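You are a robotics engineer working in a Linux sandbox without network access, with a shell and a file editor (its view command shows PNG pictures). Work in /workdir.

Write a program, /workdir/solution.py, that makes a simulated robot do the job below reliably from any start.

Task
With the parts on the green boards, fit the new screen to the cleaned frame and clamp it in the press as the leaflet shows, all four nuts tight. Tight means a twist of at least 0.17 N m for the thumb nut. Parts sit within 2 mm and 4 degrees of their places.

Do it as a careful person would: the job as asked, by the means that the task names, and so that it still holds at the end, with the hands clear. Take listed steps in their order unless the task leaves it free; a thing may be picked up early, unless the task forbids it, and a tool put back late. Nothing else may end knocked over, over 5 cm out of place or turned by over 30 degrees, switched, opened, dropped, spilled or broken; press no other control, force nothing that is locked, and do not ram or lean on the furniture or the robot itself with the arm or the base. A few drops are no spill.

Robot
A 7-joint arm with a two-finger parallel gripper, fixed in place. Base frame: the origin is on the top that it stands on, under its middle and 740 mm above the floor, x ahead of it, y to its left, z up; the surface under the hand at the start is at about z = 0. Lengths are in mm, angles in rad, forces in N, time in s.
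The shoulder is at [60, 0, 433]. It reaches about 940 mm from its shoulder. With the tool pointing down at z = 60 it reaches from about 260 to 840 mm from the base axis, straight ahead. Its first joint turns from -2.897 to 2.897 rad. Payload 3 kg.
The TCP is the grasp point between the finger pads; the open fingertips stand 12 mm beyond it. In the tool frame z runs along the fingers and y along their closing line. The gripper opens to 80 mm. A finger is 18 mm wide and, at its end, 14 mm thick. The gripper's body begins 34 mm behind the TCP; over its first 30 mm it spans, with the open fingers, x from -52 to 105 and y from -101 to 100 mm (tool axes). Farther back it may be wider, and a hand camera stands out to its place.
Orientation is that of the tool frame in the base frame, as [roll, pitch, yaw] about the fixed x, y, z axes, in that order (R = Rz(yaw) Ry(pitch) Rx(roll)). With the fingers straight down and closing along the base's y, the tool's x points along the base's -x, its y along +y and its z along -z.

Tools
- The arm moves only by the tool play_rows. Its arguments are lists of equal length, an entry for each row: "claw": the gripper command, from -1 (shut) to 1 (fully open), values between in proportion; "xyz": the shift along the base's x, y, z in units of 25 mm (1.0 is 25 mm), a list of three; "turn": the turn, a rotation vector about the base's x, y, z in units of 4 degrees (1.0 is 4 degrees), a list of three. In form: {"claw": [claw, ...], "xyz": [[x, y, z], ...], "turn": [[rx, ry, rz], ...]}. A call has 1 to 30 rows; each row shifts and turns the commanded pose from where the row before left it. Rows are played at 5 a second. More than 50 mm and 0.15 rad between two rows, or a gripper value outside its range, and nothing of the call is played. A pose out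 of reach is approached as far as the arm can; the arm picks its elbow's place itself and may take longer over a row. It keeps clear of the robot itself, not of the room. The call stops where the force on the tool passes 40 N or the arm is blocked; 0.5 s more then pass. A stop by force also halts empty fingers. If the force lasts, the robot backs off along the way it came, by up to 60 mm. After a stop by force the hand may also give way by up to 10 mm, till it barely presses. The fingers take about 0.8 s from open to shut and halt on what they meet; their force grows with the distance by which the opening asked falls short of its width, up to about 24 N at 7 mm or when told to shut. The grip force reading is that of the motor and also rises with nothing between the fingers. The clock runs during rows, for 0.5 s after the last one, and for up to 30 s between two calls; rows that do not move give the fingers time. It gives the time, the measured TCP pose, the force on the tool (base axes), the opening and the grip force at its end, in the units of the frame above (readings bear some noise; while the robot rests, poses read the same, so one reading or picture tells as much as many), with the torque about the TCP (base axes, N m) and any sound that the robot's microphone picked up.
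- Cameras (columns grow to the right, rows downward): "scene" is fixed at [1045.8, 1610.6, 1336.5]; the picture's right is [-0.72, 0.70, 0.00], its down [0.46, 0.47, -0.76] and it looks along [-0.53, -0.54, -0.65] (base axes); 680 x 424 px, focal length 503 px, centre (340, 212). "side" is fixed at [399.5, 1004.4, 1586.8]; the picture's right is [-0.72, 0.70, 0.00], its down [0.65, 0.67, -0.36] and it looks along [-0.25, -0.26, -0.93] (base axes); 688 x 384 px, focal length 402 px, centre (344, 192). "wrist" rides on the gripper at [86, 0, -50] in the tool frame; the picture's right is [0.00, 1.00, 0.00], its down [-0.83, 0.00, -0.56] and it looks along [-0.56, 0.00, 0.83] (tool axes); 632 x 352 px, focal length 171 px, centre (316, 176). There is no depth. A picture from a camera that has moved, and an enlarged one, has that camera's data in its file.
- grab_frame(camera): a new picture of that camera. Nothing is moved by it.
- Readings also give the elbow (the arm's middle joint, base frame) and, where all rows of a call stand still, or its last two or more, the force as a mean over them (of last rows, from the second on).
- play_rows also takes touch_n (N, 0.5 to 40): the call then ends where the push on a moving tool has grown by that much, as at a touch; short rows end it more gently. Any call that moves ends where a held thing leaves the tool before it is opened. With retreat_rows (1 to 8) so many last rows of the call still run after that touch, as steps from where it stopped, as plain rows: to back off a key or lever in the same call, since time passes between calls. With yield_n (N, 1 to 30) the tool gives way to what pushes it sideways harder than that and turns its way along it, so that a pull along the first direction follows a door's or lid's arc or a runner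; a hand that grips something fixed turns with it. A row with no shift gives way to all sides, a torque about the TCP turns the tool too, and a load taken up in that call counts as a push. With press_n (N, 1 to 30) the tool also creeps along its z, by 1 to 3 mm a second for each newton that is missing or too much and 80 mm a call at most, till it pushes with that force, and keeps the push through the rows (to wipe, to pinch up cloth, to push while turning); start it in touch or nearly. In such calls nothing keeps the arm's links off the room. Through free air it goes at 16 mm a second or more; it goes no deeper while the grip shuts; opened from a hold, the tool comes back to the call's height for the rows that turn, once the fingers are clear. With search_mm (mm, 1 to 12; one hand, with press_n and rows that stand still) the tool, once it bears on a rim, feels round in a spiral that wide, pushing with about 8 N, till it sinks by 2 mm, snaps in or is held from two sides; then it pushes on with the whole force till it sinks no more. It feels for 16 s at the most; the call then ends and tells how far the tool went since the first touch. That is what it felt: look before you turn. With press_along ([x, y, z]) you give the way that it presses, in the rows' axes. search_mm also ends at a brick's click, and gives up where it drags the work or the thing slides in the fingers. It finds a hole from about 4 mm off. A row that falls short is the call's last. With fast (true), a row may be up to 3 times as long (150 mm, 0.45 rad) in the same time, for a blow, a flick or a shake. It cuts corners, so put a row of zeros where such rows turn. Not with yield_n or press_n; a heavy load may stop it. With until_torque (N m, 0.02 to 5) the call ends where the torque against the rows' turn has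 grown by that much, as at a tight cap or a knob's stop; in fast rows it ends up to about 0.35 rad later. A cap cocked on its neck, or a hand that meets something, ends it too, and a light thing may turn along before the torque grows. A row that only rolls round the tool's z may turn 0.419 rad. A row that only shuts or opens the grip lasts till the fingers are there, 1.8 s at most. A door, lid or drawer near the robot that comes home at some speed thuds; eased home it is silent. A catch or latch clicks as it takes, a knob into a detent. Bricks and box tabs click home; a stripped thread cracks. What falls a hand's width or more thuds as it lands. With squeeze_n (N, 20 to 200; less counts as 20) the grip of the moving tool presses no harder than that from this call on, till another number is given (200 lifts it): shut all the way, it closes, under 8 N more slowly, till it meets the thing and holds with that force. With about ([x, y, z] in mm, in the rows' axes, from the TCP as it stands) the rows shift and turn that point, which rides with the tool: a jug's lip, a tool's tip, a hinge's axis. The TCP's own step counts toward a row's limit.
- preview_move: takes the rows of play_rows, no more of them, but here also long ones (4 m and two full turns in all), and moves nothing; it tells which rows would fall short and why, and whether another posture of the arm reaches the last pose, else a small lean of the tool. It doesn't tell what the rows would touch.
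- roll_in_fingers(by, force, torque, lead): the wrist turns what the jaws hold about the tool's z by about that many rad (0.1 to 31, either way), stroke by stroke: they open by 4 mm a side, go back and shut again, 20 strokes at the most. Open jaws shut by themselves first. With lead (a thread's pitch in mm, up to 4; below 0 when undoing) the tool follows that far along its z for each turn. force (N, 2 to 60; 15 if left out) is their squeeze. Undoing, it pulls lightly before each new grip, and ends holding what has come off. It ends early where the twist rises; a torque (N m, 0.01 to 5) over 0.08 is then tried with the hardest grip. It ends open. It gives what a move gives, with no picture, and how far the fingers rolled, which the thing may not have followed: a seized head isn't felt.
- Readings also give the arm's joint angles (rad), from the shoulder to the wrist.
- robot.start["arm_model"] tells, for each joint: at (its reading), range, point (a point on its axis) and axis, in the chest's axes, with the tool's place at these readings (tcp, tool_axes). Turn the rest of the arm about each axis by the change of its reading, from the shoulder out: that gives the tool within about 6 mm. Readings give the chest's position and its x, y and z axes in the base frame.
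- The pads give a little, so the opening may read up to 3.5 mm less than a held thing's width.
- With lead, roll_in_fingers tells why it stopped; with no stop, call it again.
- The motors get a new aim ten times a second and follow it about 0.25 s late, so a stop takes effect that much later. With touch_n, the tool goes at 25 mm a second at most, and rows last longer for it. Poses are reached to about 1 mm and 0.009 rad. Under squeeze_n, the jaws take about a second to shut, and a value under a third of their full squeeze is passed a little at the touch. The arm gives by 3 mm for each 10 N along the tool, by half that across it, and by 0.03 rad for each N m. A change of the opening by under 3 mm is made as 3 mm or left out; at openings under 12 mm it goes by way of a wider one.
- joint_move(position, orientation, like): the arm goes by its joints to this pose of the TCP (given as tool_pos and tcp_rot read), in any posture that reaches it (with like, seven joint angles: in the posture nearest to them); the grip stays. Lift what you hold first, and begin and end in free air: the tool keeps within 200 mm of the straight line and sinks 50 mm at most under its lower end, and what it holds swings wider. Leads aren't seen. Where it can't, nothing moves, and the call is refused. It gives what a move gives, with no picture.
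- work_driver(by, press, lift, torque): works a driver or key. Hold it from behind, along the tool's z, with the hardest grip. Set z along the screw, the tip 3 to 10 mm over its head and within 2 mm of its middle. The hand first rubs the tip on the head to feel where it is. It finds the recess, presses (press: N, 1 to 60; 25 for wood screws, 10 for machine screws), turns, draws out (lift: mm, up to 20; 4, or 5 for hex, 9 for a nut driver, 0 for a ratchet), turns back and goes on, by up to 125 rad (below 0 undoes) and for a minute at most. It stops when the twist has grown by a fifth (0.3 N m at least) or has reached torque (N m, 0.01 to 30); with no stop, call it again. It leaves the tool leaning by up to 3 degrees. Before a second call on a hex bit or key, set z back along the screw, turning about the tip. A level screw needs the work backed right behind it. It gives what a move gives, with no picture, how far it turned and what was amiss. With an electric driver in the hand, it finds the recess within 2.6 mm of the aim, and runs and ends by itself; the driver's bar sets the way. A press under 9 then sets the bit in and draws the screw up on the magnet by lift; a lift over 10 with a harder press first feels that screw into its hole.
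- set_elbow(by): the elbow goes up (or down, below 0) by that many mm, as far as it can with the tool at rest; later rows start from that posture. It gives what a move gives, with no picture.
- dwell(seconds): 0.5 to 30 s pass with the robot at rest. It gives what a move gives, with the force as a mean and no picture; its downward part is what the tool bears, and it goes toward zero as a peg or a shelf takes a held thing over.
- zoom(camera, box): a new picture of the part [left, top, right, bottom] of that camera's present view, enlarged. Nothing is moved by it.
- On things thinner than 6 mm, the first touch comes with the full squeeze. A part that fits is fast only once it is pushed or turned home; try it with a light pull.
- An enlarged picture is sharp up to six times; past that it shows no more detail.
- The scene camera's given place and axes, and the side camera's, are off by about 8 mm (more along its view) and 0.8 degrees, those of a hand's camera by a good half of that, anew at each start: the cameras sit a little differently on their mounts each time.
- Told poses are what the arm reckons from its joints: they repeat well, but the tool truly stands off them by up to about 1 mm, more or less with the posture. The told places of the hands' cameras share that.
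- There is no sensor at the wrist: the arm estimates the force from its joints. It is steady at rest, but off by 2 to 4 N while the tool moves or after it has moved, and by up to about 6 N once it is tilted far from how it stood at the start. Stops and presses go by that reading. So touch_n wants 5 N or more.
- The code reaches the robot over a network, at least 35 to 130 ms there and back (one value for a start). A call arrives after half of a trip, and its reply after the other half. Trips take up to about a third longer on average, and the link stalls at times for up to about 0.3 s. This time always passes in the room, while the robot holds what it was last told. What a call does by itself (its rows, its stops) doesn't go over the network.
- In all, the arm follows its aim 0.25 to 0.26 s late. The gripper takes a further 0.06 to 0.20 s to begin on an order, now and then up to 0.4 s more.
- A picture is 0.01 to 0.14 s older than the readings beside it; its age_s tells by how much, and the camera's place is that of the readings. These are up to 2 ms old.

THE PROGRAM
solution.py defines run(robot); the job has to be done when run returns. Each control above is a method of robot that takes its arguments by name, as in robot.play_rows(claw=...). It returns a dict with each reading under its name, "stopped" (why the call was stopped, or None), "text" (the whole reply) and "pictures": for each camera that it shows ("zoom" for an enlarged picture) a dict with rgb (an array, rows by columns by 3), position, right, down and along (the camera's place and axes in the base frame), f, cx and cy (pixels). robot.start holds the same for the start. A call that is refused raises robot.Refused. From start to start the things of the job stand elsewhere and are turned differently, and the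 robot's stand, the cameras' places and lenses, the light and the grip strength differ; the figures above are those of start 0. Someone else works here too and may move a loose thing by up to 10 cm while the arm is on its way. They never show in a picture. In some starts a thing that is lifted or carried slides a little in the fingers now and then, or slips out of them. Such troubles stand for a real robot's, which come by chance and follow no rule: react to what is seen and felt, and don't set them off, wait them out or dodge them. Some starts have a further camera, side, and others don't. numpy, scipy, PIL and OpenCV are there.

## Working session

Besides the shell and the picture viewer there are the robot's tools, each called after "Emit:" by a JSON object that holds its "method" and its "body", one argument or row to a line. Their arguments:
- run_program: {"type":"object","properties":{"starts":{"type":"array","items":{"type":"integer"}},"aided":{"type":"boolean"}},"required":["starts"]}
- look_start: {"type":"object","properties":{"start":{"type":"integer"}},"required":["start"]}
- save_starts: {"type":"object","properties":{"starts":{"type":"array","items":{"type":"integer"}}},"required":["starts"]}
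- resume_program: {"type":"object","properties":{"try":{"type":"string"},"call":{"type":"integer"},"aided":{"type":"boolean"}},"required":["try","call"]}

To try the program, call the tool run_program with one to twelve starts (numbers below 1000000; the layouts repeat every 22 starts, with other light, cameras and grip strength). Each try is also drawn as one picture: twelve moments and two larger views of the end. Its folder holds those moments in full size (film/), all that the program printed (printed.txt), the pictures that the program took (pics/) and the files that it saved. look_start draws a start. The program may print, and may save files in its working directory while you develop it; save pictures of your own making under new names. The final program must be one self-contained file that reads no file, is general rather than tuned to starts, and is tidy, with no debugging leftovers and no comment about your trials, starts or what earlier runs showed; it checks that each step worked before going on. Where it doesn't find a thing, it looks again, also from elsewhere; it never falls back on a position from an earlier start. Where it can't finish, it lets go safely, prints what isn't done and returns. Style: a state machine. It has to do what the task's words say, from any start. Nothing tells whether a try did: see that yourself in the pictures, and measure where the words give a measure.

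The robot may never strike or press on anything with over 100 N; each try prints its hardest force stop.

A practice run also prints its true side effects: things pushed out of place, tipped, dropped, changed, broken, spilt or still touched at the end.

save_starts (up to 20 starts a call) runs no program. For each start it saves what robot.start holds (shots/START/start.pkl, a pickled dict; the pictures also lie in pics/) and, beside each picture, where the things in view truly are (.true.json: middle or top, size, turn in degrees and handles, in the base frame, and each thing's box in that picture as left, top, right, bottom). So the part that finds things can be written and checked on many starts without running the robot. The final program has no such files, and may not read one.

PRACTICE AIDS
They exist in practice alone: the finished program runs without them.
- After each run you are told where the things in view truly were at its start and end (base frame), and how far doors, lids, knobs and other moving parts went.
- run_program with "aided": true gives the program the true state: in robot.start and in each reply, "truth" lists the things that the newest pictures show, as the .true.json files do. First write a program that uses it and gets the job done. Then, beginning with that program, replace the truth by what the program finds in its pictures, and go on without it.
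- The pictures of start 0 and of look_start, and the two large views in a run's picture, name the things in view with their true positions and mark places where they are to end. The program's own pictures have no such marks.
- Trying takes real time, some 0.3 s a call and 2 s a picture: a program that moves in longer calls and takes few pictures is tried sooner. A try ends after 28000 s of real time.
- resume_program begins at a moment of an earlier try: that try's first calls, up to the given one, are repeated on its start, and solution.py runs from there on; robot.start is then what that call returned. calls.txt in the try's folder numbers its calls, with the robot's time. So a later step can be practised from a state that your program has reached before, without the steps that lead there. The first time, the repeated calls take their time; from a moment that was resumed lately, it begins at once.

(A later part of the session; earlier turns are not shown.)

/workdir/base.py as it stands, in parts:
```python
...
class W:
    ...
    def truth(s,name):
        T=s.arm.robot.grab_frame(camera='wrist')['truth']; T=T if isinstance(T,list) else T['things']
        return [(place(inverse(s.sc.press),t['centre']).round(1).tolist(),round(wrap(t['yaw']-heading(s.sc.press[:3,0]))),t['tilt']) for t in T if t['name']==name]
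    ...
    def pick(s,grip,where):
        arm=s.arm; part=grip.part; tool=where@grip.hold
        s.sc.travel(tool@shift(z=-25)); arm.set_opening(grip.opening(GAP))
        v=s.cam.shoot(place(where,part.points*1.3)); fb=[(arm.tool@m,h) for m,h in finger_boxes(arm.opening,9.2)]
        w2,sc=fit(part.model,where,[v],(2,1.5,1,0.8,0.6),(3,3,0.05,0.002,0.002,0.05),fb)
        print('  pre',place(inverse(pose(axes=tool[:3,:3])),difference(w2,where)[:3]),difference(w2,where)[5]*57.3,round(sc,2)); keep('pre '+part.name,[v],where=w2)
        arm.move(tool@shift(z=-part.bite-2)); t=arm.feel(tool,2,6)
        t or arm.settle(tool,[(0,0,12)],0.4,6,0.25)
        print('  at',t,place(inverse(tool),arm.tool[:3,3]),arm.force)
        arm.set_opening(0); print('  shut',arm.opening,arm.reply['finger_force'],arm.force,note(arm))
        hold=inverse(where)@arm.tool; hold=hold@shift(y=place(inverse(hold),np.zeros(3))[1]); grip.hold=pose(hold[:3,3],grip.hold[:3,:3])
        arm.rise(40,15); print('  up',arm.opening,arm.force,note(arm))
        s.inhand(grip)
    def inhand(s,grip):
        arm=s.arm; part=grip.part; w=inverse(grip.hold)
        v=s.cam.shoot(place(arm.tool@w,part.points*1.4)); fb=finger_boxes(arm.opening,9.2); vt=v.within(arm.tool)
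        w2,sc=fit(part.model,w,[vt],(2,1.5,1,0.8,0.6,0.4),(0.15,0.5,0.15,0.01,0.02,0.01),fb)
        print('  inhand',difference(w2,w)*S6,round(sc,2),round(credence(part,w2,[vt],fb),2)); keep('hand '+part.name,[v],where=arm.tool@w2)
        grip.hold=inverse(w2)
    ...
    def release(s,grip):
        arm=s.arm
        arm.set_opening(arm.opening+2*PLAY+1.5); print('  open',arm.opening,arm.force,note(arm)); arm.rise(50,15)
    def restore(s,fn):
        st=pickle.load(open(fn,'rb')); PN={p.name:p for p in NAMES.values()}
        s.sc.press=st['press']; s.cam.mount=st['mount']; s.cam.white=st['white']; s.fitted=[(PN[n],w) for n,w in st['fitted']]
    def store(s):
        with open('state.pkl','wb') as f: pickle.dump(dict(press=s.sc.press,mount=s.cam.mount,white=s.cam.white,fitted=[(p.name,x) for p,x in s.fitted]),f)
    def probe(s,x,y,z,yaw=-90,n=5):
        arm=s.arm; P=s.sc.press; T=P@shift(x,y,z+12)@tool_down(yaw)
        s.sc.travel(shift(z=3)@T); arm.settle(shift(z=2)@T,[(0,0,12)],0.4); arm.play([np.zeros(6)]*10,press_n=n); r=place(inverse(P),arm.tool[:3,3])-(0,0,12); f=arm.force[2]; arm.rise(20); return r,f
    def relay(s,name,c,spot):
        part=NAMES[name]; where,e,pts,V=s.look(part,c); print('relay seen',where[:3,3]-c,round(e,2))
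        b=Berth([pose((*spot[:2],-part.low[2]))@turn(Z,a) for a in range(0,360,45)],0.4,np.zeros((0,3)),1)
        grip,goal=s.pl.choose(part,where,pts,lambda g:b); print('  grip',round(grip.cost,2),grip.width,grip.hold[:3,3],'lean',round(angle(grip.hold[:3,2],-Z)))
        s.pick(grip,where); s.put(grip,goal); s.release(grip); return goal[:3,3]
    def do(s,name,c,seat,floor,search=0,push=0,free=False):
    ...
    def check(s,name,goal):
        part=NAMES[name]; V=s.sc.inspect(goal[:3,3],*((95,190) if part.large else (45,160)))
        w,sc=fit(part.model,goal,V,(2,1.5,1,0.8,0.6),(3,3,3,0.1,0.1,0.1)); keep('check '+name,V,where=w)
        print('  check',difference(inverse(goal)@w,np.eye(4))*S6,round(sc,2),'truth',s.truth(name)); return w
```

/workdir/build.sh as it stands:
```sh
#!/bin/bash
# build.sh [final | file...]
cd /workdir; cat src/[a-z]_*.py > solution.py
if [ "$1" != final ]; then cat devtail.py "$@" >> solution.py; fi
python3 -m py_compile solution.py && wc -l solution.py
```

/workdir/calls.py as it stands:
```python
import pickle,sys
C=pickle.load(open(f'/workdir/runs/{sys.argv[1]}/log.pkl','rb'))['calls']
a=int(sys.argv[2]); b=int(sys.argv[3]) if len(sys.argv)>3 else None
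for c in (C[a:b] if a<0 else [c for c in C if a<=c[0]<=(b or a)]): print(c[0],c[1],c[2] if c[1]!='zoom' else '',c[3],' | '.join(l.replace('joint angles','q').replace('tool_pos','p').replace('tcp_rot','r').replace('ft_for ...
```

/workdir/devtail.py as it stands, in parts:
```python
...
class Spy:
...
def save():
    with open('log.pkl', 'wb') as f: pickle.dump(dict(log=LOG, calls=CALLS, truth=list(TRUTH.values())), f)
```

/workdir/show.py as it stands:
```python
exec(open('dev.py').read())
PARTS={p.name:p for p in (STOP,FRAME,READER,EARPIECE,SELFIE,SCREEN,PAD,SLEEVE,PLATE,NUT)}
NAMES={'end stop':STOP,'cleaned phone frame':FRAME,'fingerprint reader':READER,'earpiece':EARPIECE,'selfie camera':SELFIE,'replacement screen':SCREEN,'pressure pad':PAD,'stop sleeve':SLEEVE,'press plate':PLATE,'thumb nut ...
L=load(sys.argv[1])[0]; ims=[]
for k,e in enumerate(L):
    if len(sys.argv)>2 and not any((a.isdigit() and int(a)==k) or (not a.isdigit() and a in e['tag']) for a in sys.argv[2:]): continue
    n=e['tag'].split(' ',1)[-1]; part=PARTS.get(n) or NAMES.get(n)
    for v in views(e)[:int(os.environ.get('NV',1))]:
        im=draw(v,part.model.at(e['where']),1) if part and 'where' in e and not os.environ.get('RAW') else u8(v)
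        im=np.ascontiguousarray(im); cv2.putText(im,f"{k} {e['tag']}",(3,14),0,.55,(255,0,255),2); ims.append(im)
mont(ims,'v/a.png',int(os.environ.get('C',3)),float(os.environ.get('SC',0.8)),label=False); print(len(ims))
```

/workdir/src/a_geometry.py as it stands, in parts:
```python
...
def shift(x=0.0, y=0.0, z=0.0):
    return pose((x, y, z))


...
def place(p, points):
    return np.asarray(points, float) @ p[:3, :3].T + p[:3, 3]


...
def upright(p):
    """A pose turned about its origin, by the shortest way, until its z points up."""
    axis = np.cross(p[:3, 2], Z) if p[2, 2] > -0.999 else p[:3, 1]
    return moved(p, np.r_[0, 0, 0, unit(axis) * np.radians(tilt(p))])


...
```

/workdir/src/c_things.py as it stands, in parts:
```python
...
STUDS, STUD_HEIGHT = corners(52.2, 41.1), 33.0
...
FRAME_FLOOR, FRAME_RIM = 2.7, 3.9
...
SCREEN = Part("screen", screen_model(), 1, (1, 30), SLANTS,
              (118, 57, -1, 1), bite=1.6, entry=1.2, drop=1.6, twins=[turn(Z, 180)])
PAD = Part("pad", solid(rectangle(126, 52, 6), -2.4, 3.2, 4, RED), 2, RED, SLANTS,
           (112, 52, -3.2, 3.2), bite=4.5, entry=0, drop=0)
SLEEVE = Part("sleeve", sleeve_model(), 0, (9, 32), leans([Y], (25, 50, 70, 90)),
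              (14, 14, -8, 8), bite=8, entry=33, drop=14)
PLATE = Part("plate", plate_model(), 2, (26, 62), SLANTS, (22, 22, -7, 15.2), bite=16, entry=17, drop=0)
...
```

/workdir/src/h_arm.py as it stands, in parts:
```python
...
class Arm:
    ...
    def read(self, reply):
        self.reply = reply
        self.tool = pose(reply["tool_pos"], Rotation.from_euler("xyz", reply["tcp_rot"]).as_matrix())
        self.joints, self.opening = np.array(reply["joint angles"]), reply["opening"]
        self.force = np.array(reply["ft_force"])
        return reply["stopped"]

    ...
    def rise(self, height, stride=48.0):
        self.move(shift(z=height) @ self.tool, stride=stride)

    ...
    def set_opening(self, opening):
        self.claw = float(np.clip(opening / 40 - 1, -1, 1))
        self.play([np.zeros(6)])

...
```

Emit:
{"method": "resume_program", "body": {
  "try": "017_start5",
  "call": 204,
  "aided": true
}}

```text
start 5: the program ran to its end; ended at 303 s after 103 calls; force stops 0; side effects: none; picture: runs/020_start5/film.png
truly, at the start (base frame, mm): cleaned phone frame middle [628.0, 414.0, 17.0], turned -147.0 degrees; earpiece middle [258.0, 57.0, 15.0], turned -135.0 degrees; replacement screen middle [670.0, 348.0, 14.0], turned -147.0 degrees; pressure pad middle [429.0, -40.0, 17.0], turned -45.0 degrees; press plate middle [707.0, 312.0, 30.0], turned -172.0 degrees; end stop middle [364.0, 153.0, 9.0], turned 46.0 degrees; end stop middle [400.0, -107.0, 14.0], turned 50.0 degrees; stop sleeve middle [303.0, -36.0, 13.0], turned -152.0 degrees; stop sleeve middle [361.0, -54.0, 13.0], turned 92.0 degrees; stop sleeve middle [504.0, 40.0, 8.0], turned 105.0 degrees; thumb nut middle [214.0, 284.0, 8.0], turned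 83.0 degrees; thumb nut middle [201.0, -17.0, 13.0], turned 42.0 degrees; thumb nut middle [348.0, 255.0, 8.0], turned 90.0 degrees; thumb nut middle [281.0, 199.0, 8.0], turned -43.0 degrees
truly, at the end (base frame, mm): cleaned phone frame middle [496.0, 149.0, 16.0], turned -135.0 degrees; selfie camera middle [537.0, 190.0, 16.0], turned 135.0 degrees; earpiece middle [548.0, 179.0, 17.0], turned -135.0 degrees; replacement screen middle [670.0, 348.0, 14.0], turned -147.0 degrees; pressure pad middle [429.0, -40.0, 17.0], turned -45.0 degrees; press plate middle [707.0, 312.0, 30.0], turned -172.0 degrees; end stop middle [440.0, 95.0, 14.0], turned 44.0 degrees; end stop middle [550.0, 203.0, 14.0], turned 45.0 degrees; thumb nut middle [340.0, 252.0, 8.0], turned 88.0 degrees; narrow green parts board middle [682.0, 330.0, 7.0], turned -147.0 degrees; leaflet middle [710.0, -38.0, 133.0], turned -135.0 degrees; wide green parts board middle [342.0, -26.0, 7.0], turned -135.0 degrees
relay seen [0.17 0.35 0.59] 0.74
  grip 1.0 13 [ 1.69  0.   12.05] lean 8
  pre [-0.15  0.07 -0.02] -0.10130799136630275 0.76
  at False [-0.57  0.37  0.07] [ 0.1 -0.1 -0.2]
  shut 11.8 40.9 [ 0.1 -0.3  0.2] ['finger_force: 40.9']
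  up 11.8 [-0.2  0.7  0. ] []
  inhand [-0.02 -0.14 -0.03  0.01  0.02 -0.  ] 0.23 0.08
  inhand [-0.02 -0.   -0.03  0.    0.04  0.  ] 0.27 0.09
  above [ 0.1   0.09  5.35 -0.21  0.14  0.24]
  down False [ 0.11  0.29 -0.35 -0.21  0.08  0.24] [-0.1  1.   2. ]
  open 16.8 [-0.2  1.7  1.4] ['finger_force: 0.0']
earpiece call 35
  seen [-0.54  0.08  0.78] 0.78 0.0
  grip 0.37 7 [-0.  -2.  11.7] lean 0 seat yaw 90 short 5.599999999999778 2.3s
  pre [ 0.07 -0.4   0.  ] 0.017693798197974286 0.82
  at False [0.02 0.05 0.18] [ 0.8  0.3 -0.5]
  shut 5.6 40.5 [ 0.8  0.4 -0.5] ['finger_force: 40.5']
  up 5.6 [-0.4  0.4  0.3] []
  inhand [ 0.05  0.04  0.07 -0.01  0.13  0.02] 0.57 0.22
  inhand [-0.02 -0.01 -0.03 -0.   -0.2  -0.01] 0.54 0.21
  above [-0.13 -0.18  5.75  0.07  0.22  0.27]
  down True [-0.03 -0.11  5.85  0.07  0.1   0.27] [-0.4  0.1  1.5]
  open 10.6 [-0.4  0.3  0.1] ['finger_force: 0.5']
  check [0.26 0.46 0.47 2.71 0.01 0.11] 0.52 truth [([58.9, -16.0, 4.7], -180, 0)]
selfie camera call 70
  seen [ 0.67 -0.38 -0.46] 0.52 0.0
  grip 0.03 9 [-0.  -0.  11.8] lean 0 seat yaw 0 short 3.999999999999936 1.6s
  pre [-0.44 -0.12  0.  ] 0.2180038211107038 0.67
  at False [0.11 0.06 0.14] [-0.3 -0.5  0.2]
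  shut 7.6 41.3 [-0.2 -0.5  0.3] ['finger_force: 41.3']
  up 7.6 [-0.2  0.7  1.2] []
  inhand [-0.02 -0.02 -0.02 -0.   -0.1   0.  ] 0.22 0.1
  inhand [-0.02 -0.02 -0.03 -0.   -0.08 -0.  ] 0.22 0.06
  above [ 0.1   0.03  5.9  -0.34 -0.09  0.39]
  down True [ 0.23  0.37  2.3  -0.06 -0.03  0.1 ] [-1.4  0.9  1.1]
  open 12.6 [-1.   1.3  0.8] ['finger_force: 0.0']
  check [-0.3   0.34 -0.96  0.3  -2.11 -0.19] 0.56 truth [([58.9, -0.4, 3.7], 90, 0)]
```

```bash
cd /workdir && cp runs/020_start5/state.pkl st020.pkl && RAW=1 python3 show.py 020_start5 1 2 4 7 9 10 11 13 14 15 16 17 && cp v/a.png v/b.png && python3 show.py 020_start5 1 2 7 9 13 14
```

```text
11
6
```

View /workdir/v/b.png

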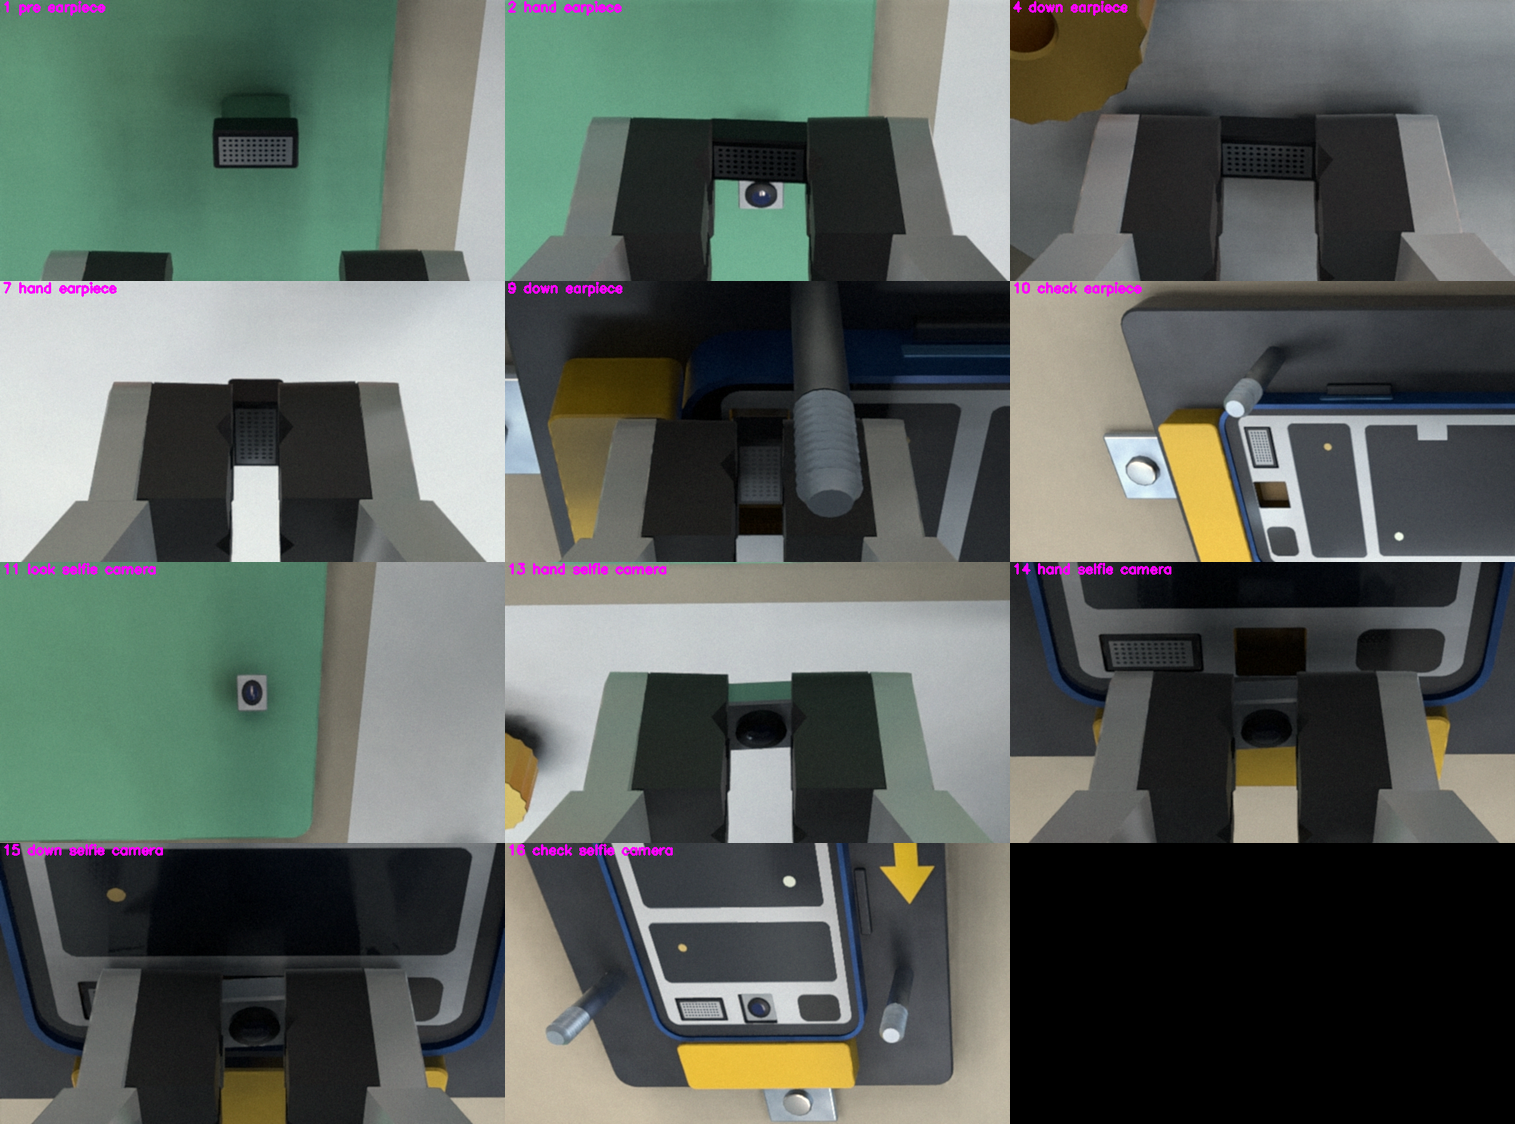

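View /workdir/v/a.png

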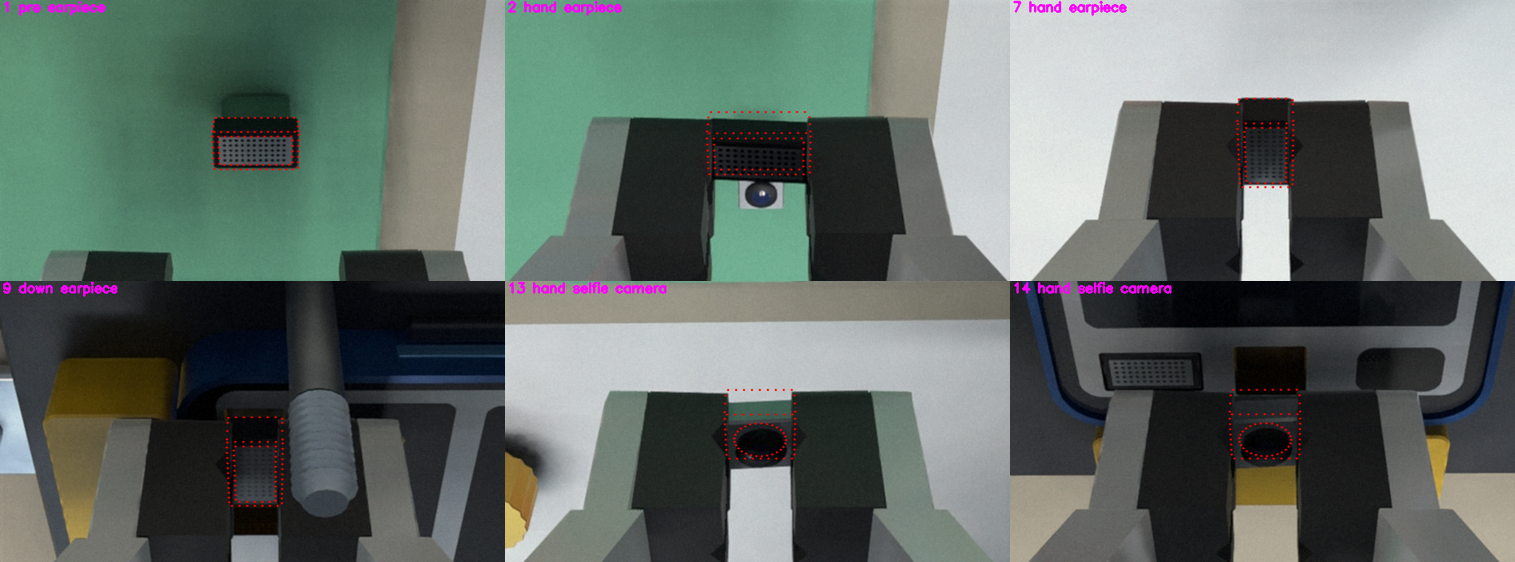

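```bash
cd /workdir && tail -2 runs/020_start5/calls.txt; cat > exp.py <<'E'
def run(robot):
    robot=Spy(robot); w=W(robot); arm,cam,sc=w.arm,w.cam,w.sc
    try:
        w.restore('/workdir/st020.pkl'); P=sc.press; F=upright(w.fitted[2][1])
        c=w.relay('press plate',(707,312,30),place(P,(130,240,0)))
        SCREEN.drop=2.2
        g,goal=w.do('replacement screen',(670,348,14),F@shift(0,0,FRAME_FLOOR+1),F[2,3]+FRAME_RIM,0,0); w.release(g); w.check('replacement screen',goal)
        arm.set_opening(0)
        for a in ((0,0,9),(-50,0,9,0),(50,0,9,0)): print('probe',w.probe(*a))
        arm.set_opening(80)
        g,goal=w.do('pressure pad',(429,-40,17),F@shift(0,0,FRAME_FLOOR+2+3.3),F[2,3]+FRAME_FLOOR+2,0,0); w.release(g); x=w.check('pressure pad',goal); w.fitted.append((PAD,x))
        arm.set_opening(0); print('probe',w.probe(0,0,16,n=3),w.probe(0,0,16,n=10)); arm.set_opening(80)
        for c2,s in zip(((592,59,8),(303,-36,13),(361,-54,13),(504,40,8)),STUDS):
            g,goal=w.do('stop sleeve',c2,P@shift(*s,8),P[2,3],0,0); w.release(g); w.fitted.append((SLEEVE,goal))
        print(w.truth('stop sleeve'))
        g,goal=w.do('press plate',c,P@shift(0,0,31),P[2,3]+24,0,10); w.release(g); x=w.check('press plate',goal); w.fitted.append((PLATE,x))
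    except Exception: traceback.print_exc()
    w.store(); save()
E
sed -i "s/        print('  inhand',diff/        part.large and print('  inhand',diff/; s/^        print('  pre',/        part is not SLEEVE and print('  pre',/" base.py; ./build.sh base.py exp.py
```

```text
306 303.1 s zoom
307 303.2 s grab_frame
1539 solution.py
```

Emit:
{"method": "resume_program", "body": {
  "try": "020_start5",
  "call": 307,
  "aided": true
}}

```text
start 5: the program ran to its end; ended at 422 s after 110 calls; force stops 1, the hardest at 42 N; side effects: sp press is still touched; picture: runs/021_start5/film.png
truly, at the start (base frame, mm): cleaned phone frame middle [628.0, 414.0, 17.0], turned -147.0 degrees; earpiece middle [258.0, 57.0, 15.0], turned -135.0 degrees; replacement screen middle [670.0, 348.0, 14.0], turned -147.0 degrees; pressure pad middle [429.0, -40.0, 17.0], turned -45.0 degrees; press plate middle [707.0, 312.0, 30.0], turned -172.0 degrees; end stop middle [364.0, 153.0, 9.0], turned 46.0 degrees; end stop middle [400.0, -107.0, 14.0], turned 50.0 degrees; stop sleeve middle [303.0, -36.0, 13.0], turned -152.0 degrees; stop sleeve middle [361.0, -54.0, 13.0], turned 92.0 degrees; stop sleeve middle [504.0, 40.0, 8.0], turned 105.0 degrees; thumb nut middle [214.0, 284.0, 8.0], turned 83.0 degrees; thumb nut middle [201.0, -17.0, 13.0], turned 42.0 degrees; thumb nut middle [348.0, 255.0, 8.0], turned 90.0 degrees; thumb nut middle [281.0, 199.0, 8.0], turned -43.0 degrees
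truly, at the end (base frame, mm): cleaned phone frame middle [496.0, 149.0, 16.0], turned -135.0 degrees; replacement screen middle [496.0, 149.0, 20.0], turned -135.0 degrees; pressure pad middle [429.0, -40.0, 17.0], turned -45.0 degrees; press plate middle [418.0, 410.0, 16.0], turned -180.0 degrees; end stop middle [550.0, 203.0, 14.0], turned 45.0 degrees; stop sleeve middle [592.0, 59.0, 8.0], turned 108.0 degrees; thumb nut middle [340.0, 252.0, 8.0], turned 88.0 degrees; narrow green parts board middle [682.0, 330.0, 7.0], turned -147.0 degrees; leaflet middle [710.0, -38.0, 133.0], turned -135.0 degrees; wide green parts board middle [342.0, -26.0, 7.0], turned -135.0 degrees
6
  grip 0.07 22 [ 0.  -0.  11.2] lean 0
  pre [0.12 0.06 0.01] -0.05839906040094228 0.5
  at False [ 0.29 -0.01 -0.05] [ 0.  -0.1  0.1]
  shut 21.4 40.8 [-0.2  0.4  0.3] ['finger_force: 40.8']
  up 21.4 [-0.2  0.5 -0.5] []
  inhand [-0.06 -0.08  0.16  0.41 -0.52 -0.38] 0.53 0.56
  inhand [-0.    0.15  0.1   0.1  -0.16 -0.  ] 0.52 0.53
  above [-0.01  0.8  17.88  0.2  -0.51 -0.03]
  down True [-0.16 -0.66  0.48 -0.08 -0.29  0.48] [0.  0.9 0.1]
  open 26.4 [-0.5  0.4  1.5] ['finger_force: 0.1']
replacement screen call 39
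  seen [-0.31  0.83  0.26] 0.75 0.1
  grip 0.48 57 [ 0.    0.   11.72] lean 0 seat yaw 0 short 0.7800000000003386 0.1s
  pre [ 0.26 -0.1   0.01] 0.04098044345850085 0.77
  at False [-0.01  0.54  0.08] [0.1 0.1 0.2]
  shut 55.6 41.5 [0.2 0.  0.5] ['finger_force: 41.5']
  up 55.6 [-0.5 -0.3  0.3] []
  inhand [-0.04  0.18 -0.18 -0.39 -0.29  0.09] 0.65 0.68
  inhand [-0.07 -0.1  -0.22 -0.56  0.16  0.  ] 0.55 0.64
  above [ 0.85  0.74  2.36 -0.23 -0.3   0.18]
  down True [-0.05  0.71  1.76 -0.34 -0.02  0.12] [-1.   1.3  1. ]
  open 60.8 [-0.3  0.3  0.7] ['finger_force: 0.1']
  check [-0.07  0.32  0.27  0.06 -0.01 -0.02] 0.7 truth [([0.9, -0.5, 7.7], -180, 0)]
probe (array([0.69, 0.17, 8.66]), np.float64(5.2))
probe (array([-50.01,   0.07,   8.56]), np.float64(4.0))
probe (array([50.97,  0.12,  8.66]), np.float64(4.7))
pressure pad call 108
Traceback (most recent call last):
  File "solution.py", line 1532, in run
    g,goal=w.do('pressure pad',(429,-40,17),F@shift(0,0,FRAME_FLOOR+2+3.3),F[2,3]+FRAME_FLOOR+2,0,0); w.release(g); x=w.check('pressure pad',goal); w.fitted.append((PAD,x))
           ~~~~^^^^^^^^^^^^^^^^^^^^^^^^^^^^^^^^^^^^^^^^^^^^^^^^^^^^^^^^^^^^^^^^^^^^^^^^^^^^^^^^^^^^^
  File "solution.py", line 1511, in do
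    where,e,pts,V=s.look(part,c); print('  seen',where[:3,3]-c,round(e,2),round(tilt(where),1))
                  ~~~~~~^^^^^^^^
  File "solution.py", line 1457, in look
    V=s.sc.inspect(np.array(c,float),*((95,190) if part.large else (45,160)))
  File "solution.py", line 1251, in inspect
    self.travel(tool)
    ~~~~~~~~~~~^^^^^^
  File "solution.py", line 1165, in travel
    self.arm.move(*poses[1:] or [goal])
    ~~~~~~~~~~~~~^^^^^^^^^^^^^^^^^^^^^^
  File "solution.py", line 911, in move
    raise Trouble(f"a move was stopped: {stopped}")
<run_path>.Trouble: a move was stopped: stopped in row 2: the force on the tool passed its limit at 42 N (the readings are from after the stop); the commanded pose is now the measured one
```

```bash
cd /workdir && python3 calls.py 021_start5 106 110 | cut -c1-200; tail -3 runs/021_start5/calls.txt; cp runs/021_start5/state.pkl st021.pkl; python3 - <<'E'
s=open('exp.py').read()
a=s.index("        c=w.relay"); b=s.index("        g,goal=w.do('pressure pad'")
s=s[:a]+"        c=(418,410,16); arm.rise(60); arm.set_opening(80)\n"+s[b:]
s=s.replace("; arm.set_opening(80)\n        for c2","; arm.rise(60); arm.set_opening(80)\n        for c2")
open('exp.py','w').write(s)
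E
./build.sh base.py exp.py
```

```text
106 play_rows {'press_n': 5} 10 t: 414.8 | p: [531.0, 184.8, 33.0] | r: [3.14, 0.0, -2.351] | F: [-0.3, -0.2, 4.7] | mean force: [-0.24, -0.07, 3.95] | opening: 0.0 | finger_force: 30.1 | q: [0.471, 0
107 play_rows {} 1 t: 415.6 | p: [530.4, 184.0, 51.4] | r: [3.141, 0.004, -2.36] | F: [0.1, -0.3, -0.3] | opening: 0.0 | finger_force: 30.0 | q: [0.48, 0.703, -0.068, 2.255, 0.244, 0.185, -0.593]
108 play_rows {} 1 t: 421.1 | p: [530.3, 184.3, 51.5] | r: [3.141, 0.004, -2.362] | F: [0.8, 0.0, 0.1] | mean force: [0.78, 0.06, 0.06] | opening: 48.2 | finger_force: 0.0 | q: [0.48, 0.703, -0.066, 2
109 preview_move {} 4 every row is in reach
110 play_rows {} 6 t: 422.4 | p: [530.3, 184.3, 51.5] | r: [3.141, 0.004, -2.362] | F: [0.5, -0.2, 0.8] | opening: 48.2 | finger_force: 0.1 | q: [0.48, 0.703, -0.066, 2.255, 0.243, 0.185, -0.592] | st
415 421.1 s play_rows
416 421.4 s preview_move
417 422.4 s play_rows
1534 solution.py
```

Emit:
{"method": "resume_program", "body": {
  "try": "021_start5",
  "call": 414,
  "aided": true
}}

```text
start 5: the program ran to its end; ended at 671 s after 234 calls; force stops 0; side effects: none; picture: runs/022_start5/film.png
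truly, at the start (base frame, mm): cleaned phone frame middle [628.0, 414.0, 17.0], turned -147.0 degrees; earpiece middle [258.0, 57.0, 15.0], turned -135.0 degrees; replacement screen middle [670.0, 348.0, 14.0], turned -147.0 degrees; pressure pad middle [429.0, -40.0, 17.0], turned -45.0 degrees; press plate middle [707.0, 312.0, 30.0], turned -172.0 degrees; end stop middle [364.0, 153.0, 9.0], turned 46.0 degrees; end stop middle [400.0, -107.0, 14.0], turned 50.0 degrees; stop sleeve middle [303.0, -36.0, 13.0], turned -152.0 degrees; stop sleeve middle [361.0, -54.0, 13.0], turned 92.0 degrees; stop sleeve middle [504.0, 40.0, 8.0], turned 105.0 degrees; thumb nut middle [214.0, 284.0, 8.0], turned 83.0 degrees; thumb nut middle [201.0, -17.0, 13.0], turned 42.0 degrees; thumb nut middle [348.0, 255.0, 8.0], turned 90.0 degrees; thumb nut middle [281.0, 199.0, 8.0], turned -43.0 degrees
truly, at the end (base frame, mm): cleaned phone frame middle [496.0, 149.0, 16.0], turned -135.0 degrees; replacement screen middle [496.0, 149.0, 20.0], turned -135.0 degrees; pressure pad middle [496.0, 148.0, 24.0], turned -136.0 degrees; press plate middle [494.0, 147.0, 50.0], turned 45.0 degrees; end stop middle [550.0, 203.0, 14.0], turned 45.0 degrees; stop sleeve middle [510.0, 204.0, 34.0], turned -147.0 degrees; stop sleeve middle [488.0, 83.0, 20.0], turned -177.0 degrees; stop sleeve middle [561.0, 156.0, 20.0], turned -162.0 degrees; thumb nut middle [340.0, 252.0, 8.0], turned 88.0 degrees; leaflet middle [712.0, -40.0, 133.0], turned -135.0 degrees; narrow green parts board middle [682.0, 330.0, 7.0], turned -147.0 degrees; wide green parts board middle [342.0, -26.0, 7.0], turned -135.0 degrees
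.36  0.32  0.01] 0.72 0.0
  grip 0.04 14 [-0. -0. 12.] lean 0 seat yaw 85 short 0.0 0.4s
  at True [ 0.81 -0.36 -6.39] [0.5 1.  0.2]
  shut 12.0 41.5 [0.8 0.6 1.9] ['finger_force: 41.5']
  up 12.0 [ 0.2 -0.2  0.1] []
  above [ 0.16  0.05 34.11  0.21  0.15  0.14]
  down True [-0.02  0.06 31.11  0.11  0.1  -0.03] [-0.5  1.   0.3]
  open 16.8 [-0.8  1.2  0.3] ['finger_force: 0.1']
stop sleeve call 88
  seen [ 0.36 -0.01  0.4 ] 0.77 0.0
  grip 1.4 14 [ 4.81  4.37 12.  ] lean 0 seat yaw 72 short 0.0 1.8s
  at False [ 0.   -0.34  0.2 ] [-0.4 -0.1 -0.4]
  shut 12.2 41.1 [0.2 0.6 0.5] ['finger_force: 41.1']
  up 12.2 [1.  0.5 0.8] []
  above [-0.17 -0.22 34.54  0.12  0.32 -0.17]
  down True [ 0.56  0.19 -0.48 -0.03 -0.13  0.28] [0.2 0.3 0.2]
  open 17.2 [0.2 0.3 0. ] ['finger_force: 0.0']
stop sleeve call 113
  seen [0.04 0.36 0.48] 0.69 0.0
  grip 0.04 14 [-0. -0. 12.] lean 0 seat yaw 84 short 0.0 0.6s
  at False [-0.55  0.9  -0.62] [-0.4  0.5  1. ]
  shut 12.8 40.5 [ 0.  -0.1 -0.2] ['finger_force: 40.5']
  up 12.8 [ 0.6 -0.3  0. ] []
  above [-0.07 -0.16 34.21  0.23 -0.15 -0.22]
  down True [-0.02 -0.61 -0.09  0.01  0.11  0.18] [0.1 0.5 0.2]
  open 17.8 [ 0.   0.6 -0.1] ['finger_force: 0.1']
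stop sleeve call 146
  seen [ 0.33 -0.24  0.5 ] 0.74 0.0
  grip 0.04 14 [-0. -0. 12.] lean 0 seat yaw 83 short 0.5 0.4s
  at False [-0.11  0.57 -0.  ] [ 0.5 -0.2 -0.4]
  shut 12.4 41.3 [ 0.5 -0.3 -0.2] ['finger_force: 41.3']
  up 12.4 [-0.2  0.   0.4] []
  above [-0.42  0.04 34.41  0.19  0.    0.17]
  down False [ 0.16 -0.22 -0.09 -0.11 -0.38  0.28] [-0.1 -1.3  3.3]
  open 17.2 [ 0.  -1.3  3.2] ['finger_force: 0.1']
[([49.0, 29.3, 20.7], 163, 77), ([-52.9, 40.5, 7.7], -129, 0), ([-52.1, -42.2, 7.7], 138, 0), ([51.8, -41.5, 7.7], 153, 0)]
press plate call 187
  seen [ 0.39  0.16 -0.48] 0.6 0.0
  grip 0.06 22 [ 0.  -0.  11.2] lean 0 seat yaw -33 short 0.0 0.2s
  pre [ 0.35  0.21 -0.  ] -0.14769163437321126 0.52
  at False [-0.29  0.26  0.12] [0.3 0.4 0.5]
  shut 21.4 41.0 [0.5 0.9 1.5] ['finger_force: 41.0']
  up 21.4 [ 0.3  0.  -1.8] []
  inhand [-0.28 -0.04 -0.03  0.44 -0.47 -0.05] 0.3 0.41
  inhand [-0.24 -0.19 -0.02 -0.19  0.33 -0.15] 0.38 0.46
  above [-0.23  0.11 18.83 -0.01 -0.31 -0.01]
  down True [-0.12  0.53 14.93 -0.04 -0.15  0.22] [ 0.2  1.3 -1. ]
  push [ 0.15  0.39 11.53 -0.38  0.28  0.11] [-3.9 -1.8  8.4] ['finger_force: 40.5']
  open 26.4 [-1.   0.7  0.1] ['finger_force: 0.0']
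  check [ 0.7   0.05  1.23 -0.23  0.52 -0.06] 0.2 truth [([-1.9, -0.5, 37.7], 0, 6)]
```

```bash
cd /workdir && head -17 runs/022_start5/printed.txt;  python3 show.py 022_start5 1 2 4 5 6 7 8 9 10 12 13 14 15 plate
```

```text
pressure pad call 3
  seen [ 0.18  0.18 -0.65] 0.84 0.0
  grip 0.19 52 [-0.   0.  10.7] lean 0 seat yaw 0 short 0.0 0.2s
  pre [ 0.39 -0.1  -0.01] -0.055010319496657537 0.75
  at False [0.07 0.19 0.05] [-0.1 -0.3  0.3]
  shut 48.6 39.9 [-0.4  0.   0.4] ['finger_force: 39.9']
  up 48.6 [-0.5  0.8 -0.1] []
  inhand [ 0.05  0.11  0.03 -0.12 -0.28 -0.34] 0.19 0.29
  inhand [ 0.1   0.1   0.08 -0.11 -0.11 -0.58] 0.36 0.43
  above [-0.15  0.    1.54  0.26  0.25  0.09]
  down False [-0.16 -0.28 -0.36 -0.15 -0.03 -0.02] [-0.7  0.6  2. ]
  open 53.6 [-0.2  1.2  0.1] ['finger_force: 0.1']
  check [-0.45 -0.62  0.59 -0.34 -0.6  -0.92] 0.62 truth [([0.2, -1.2, 11.7], 179, 0)]
probe (array([ 0.55,  0.02, 15.36]), np.float64(3.8)) (array([ 0.41,  0.02, 15.46]), np.float64(9.9))
stop sleeve call 54
  seen [-0.36  0.32  0.01] 0.72 0.0
  grip 0.04 14 [-0. -0. 12.] lean 0 seat yaw 85 short 0.0 0.4s
19
```

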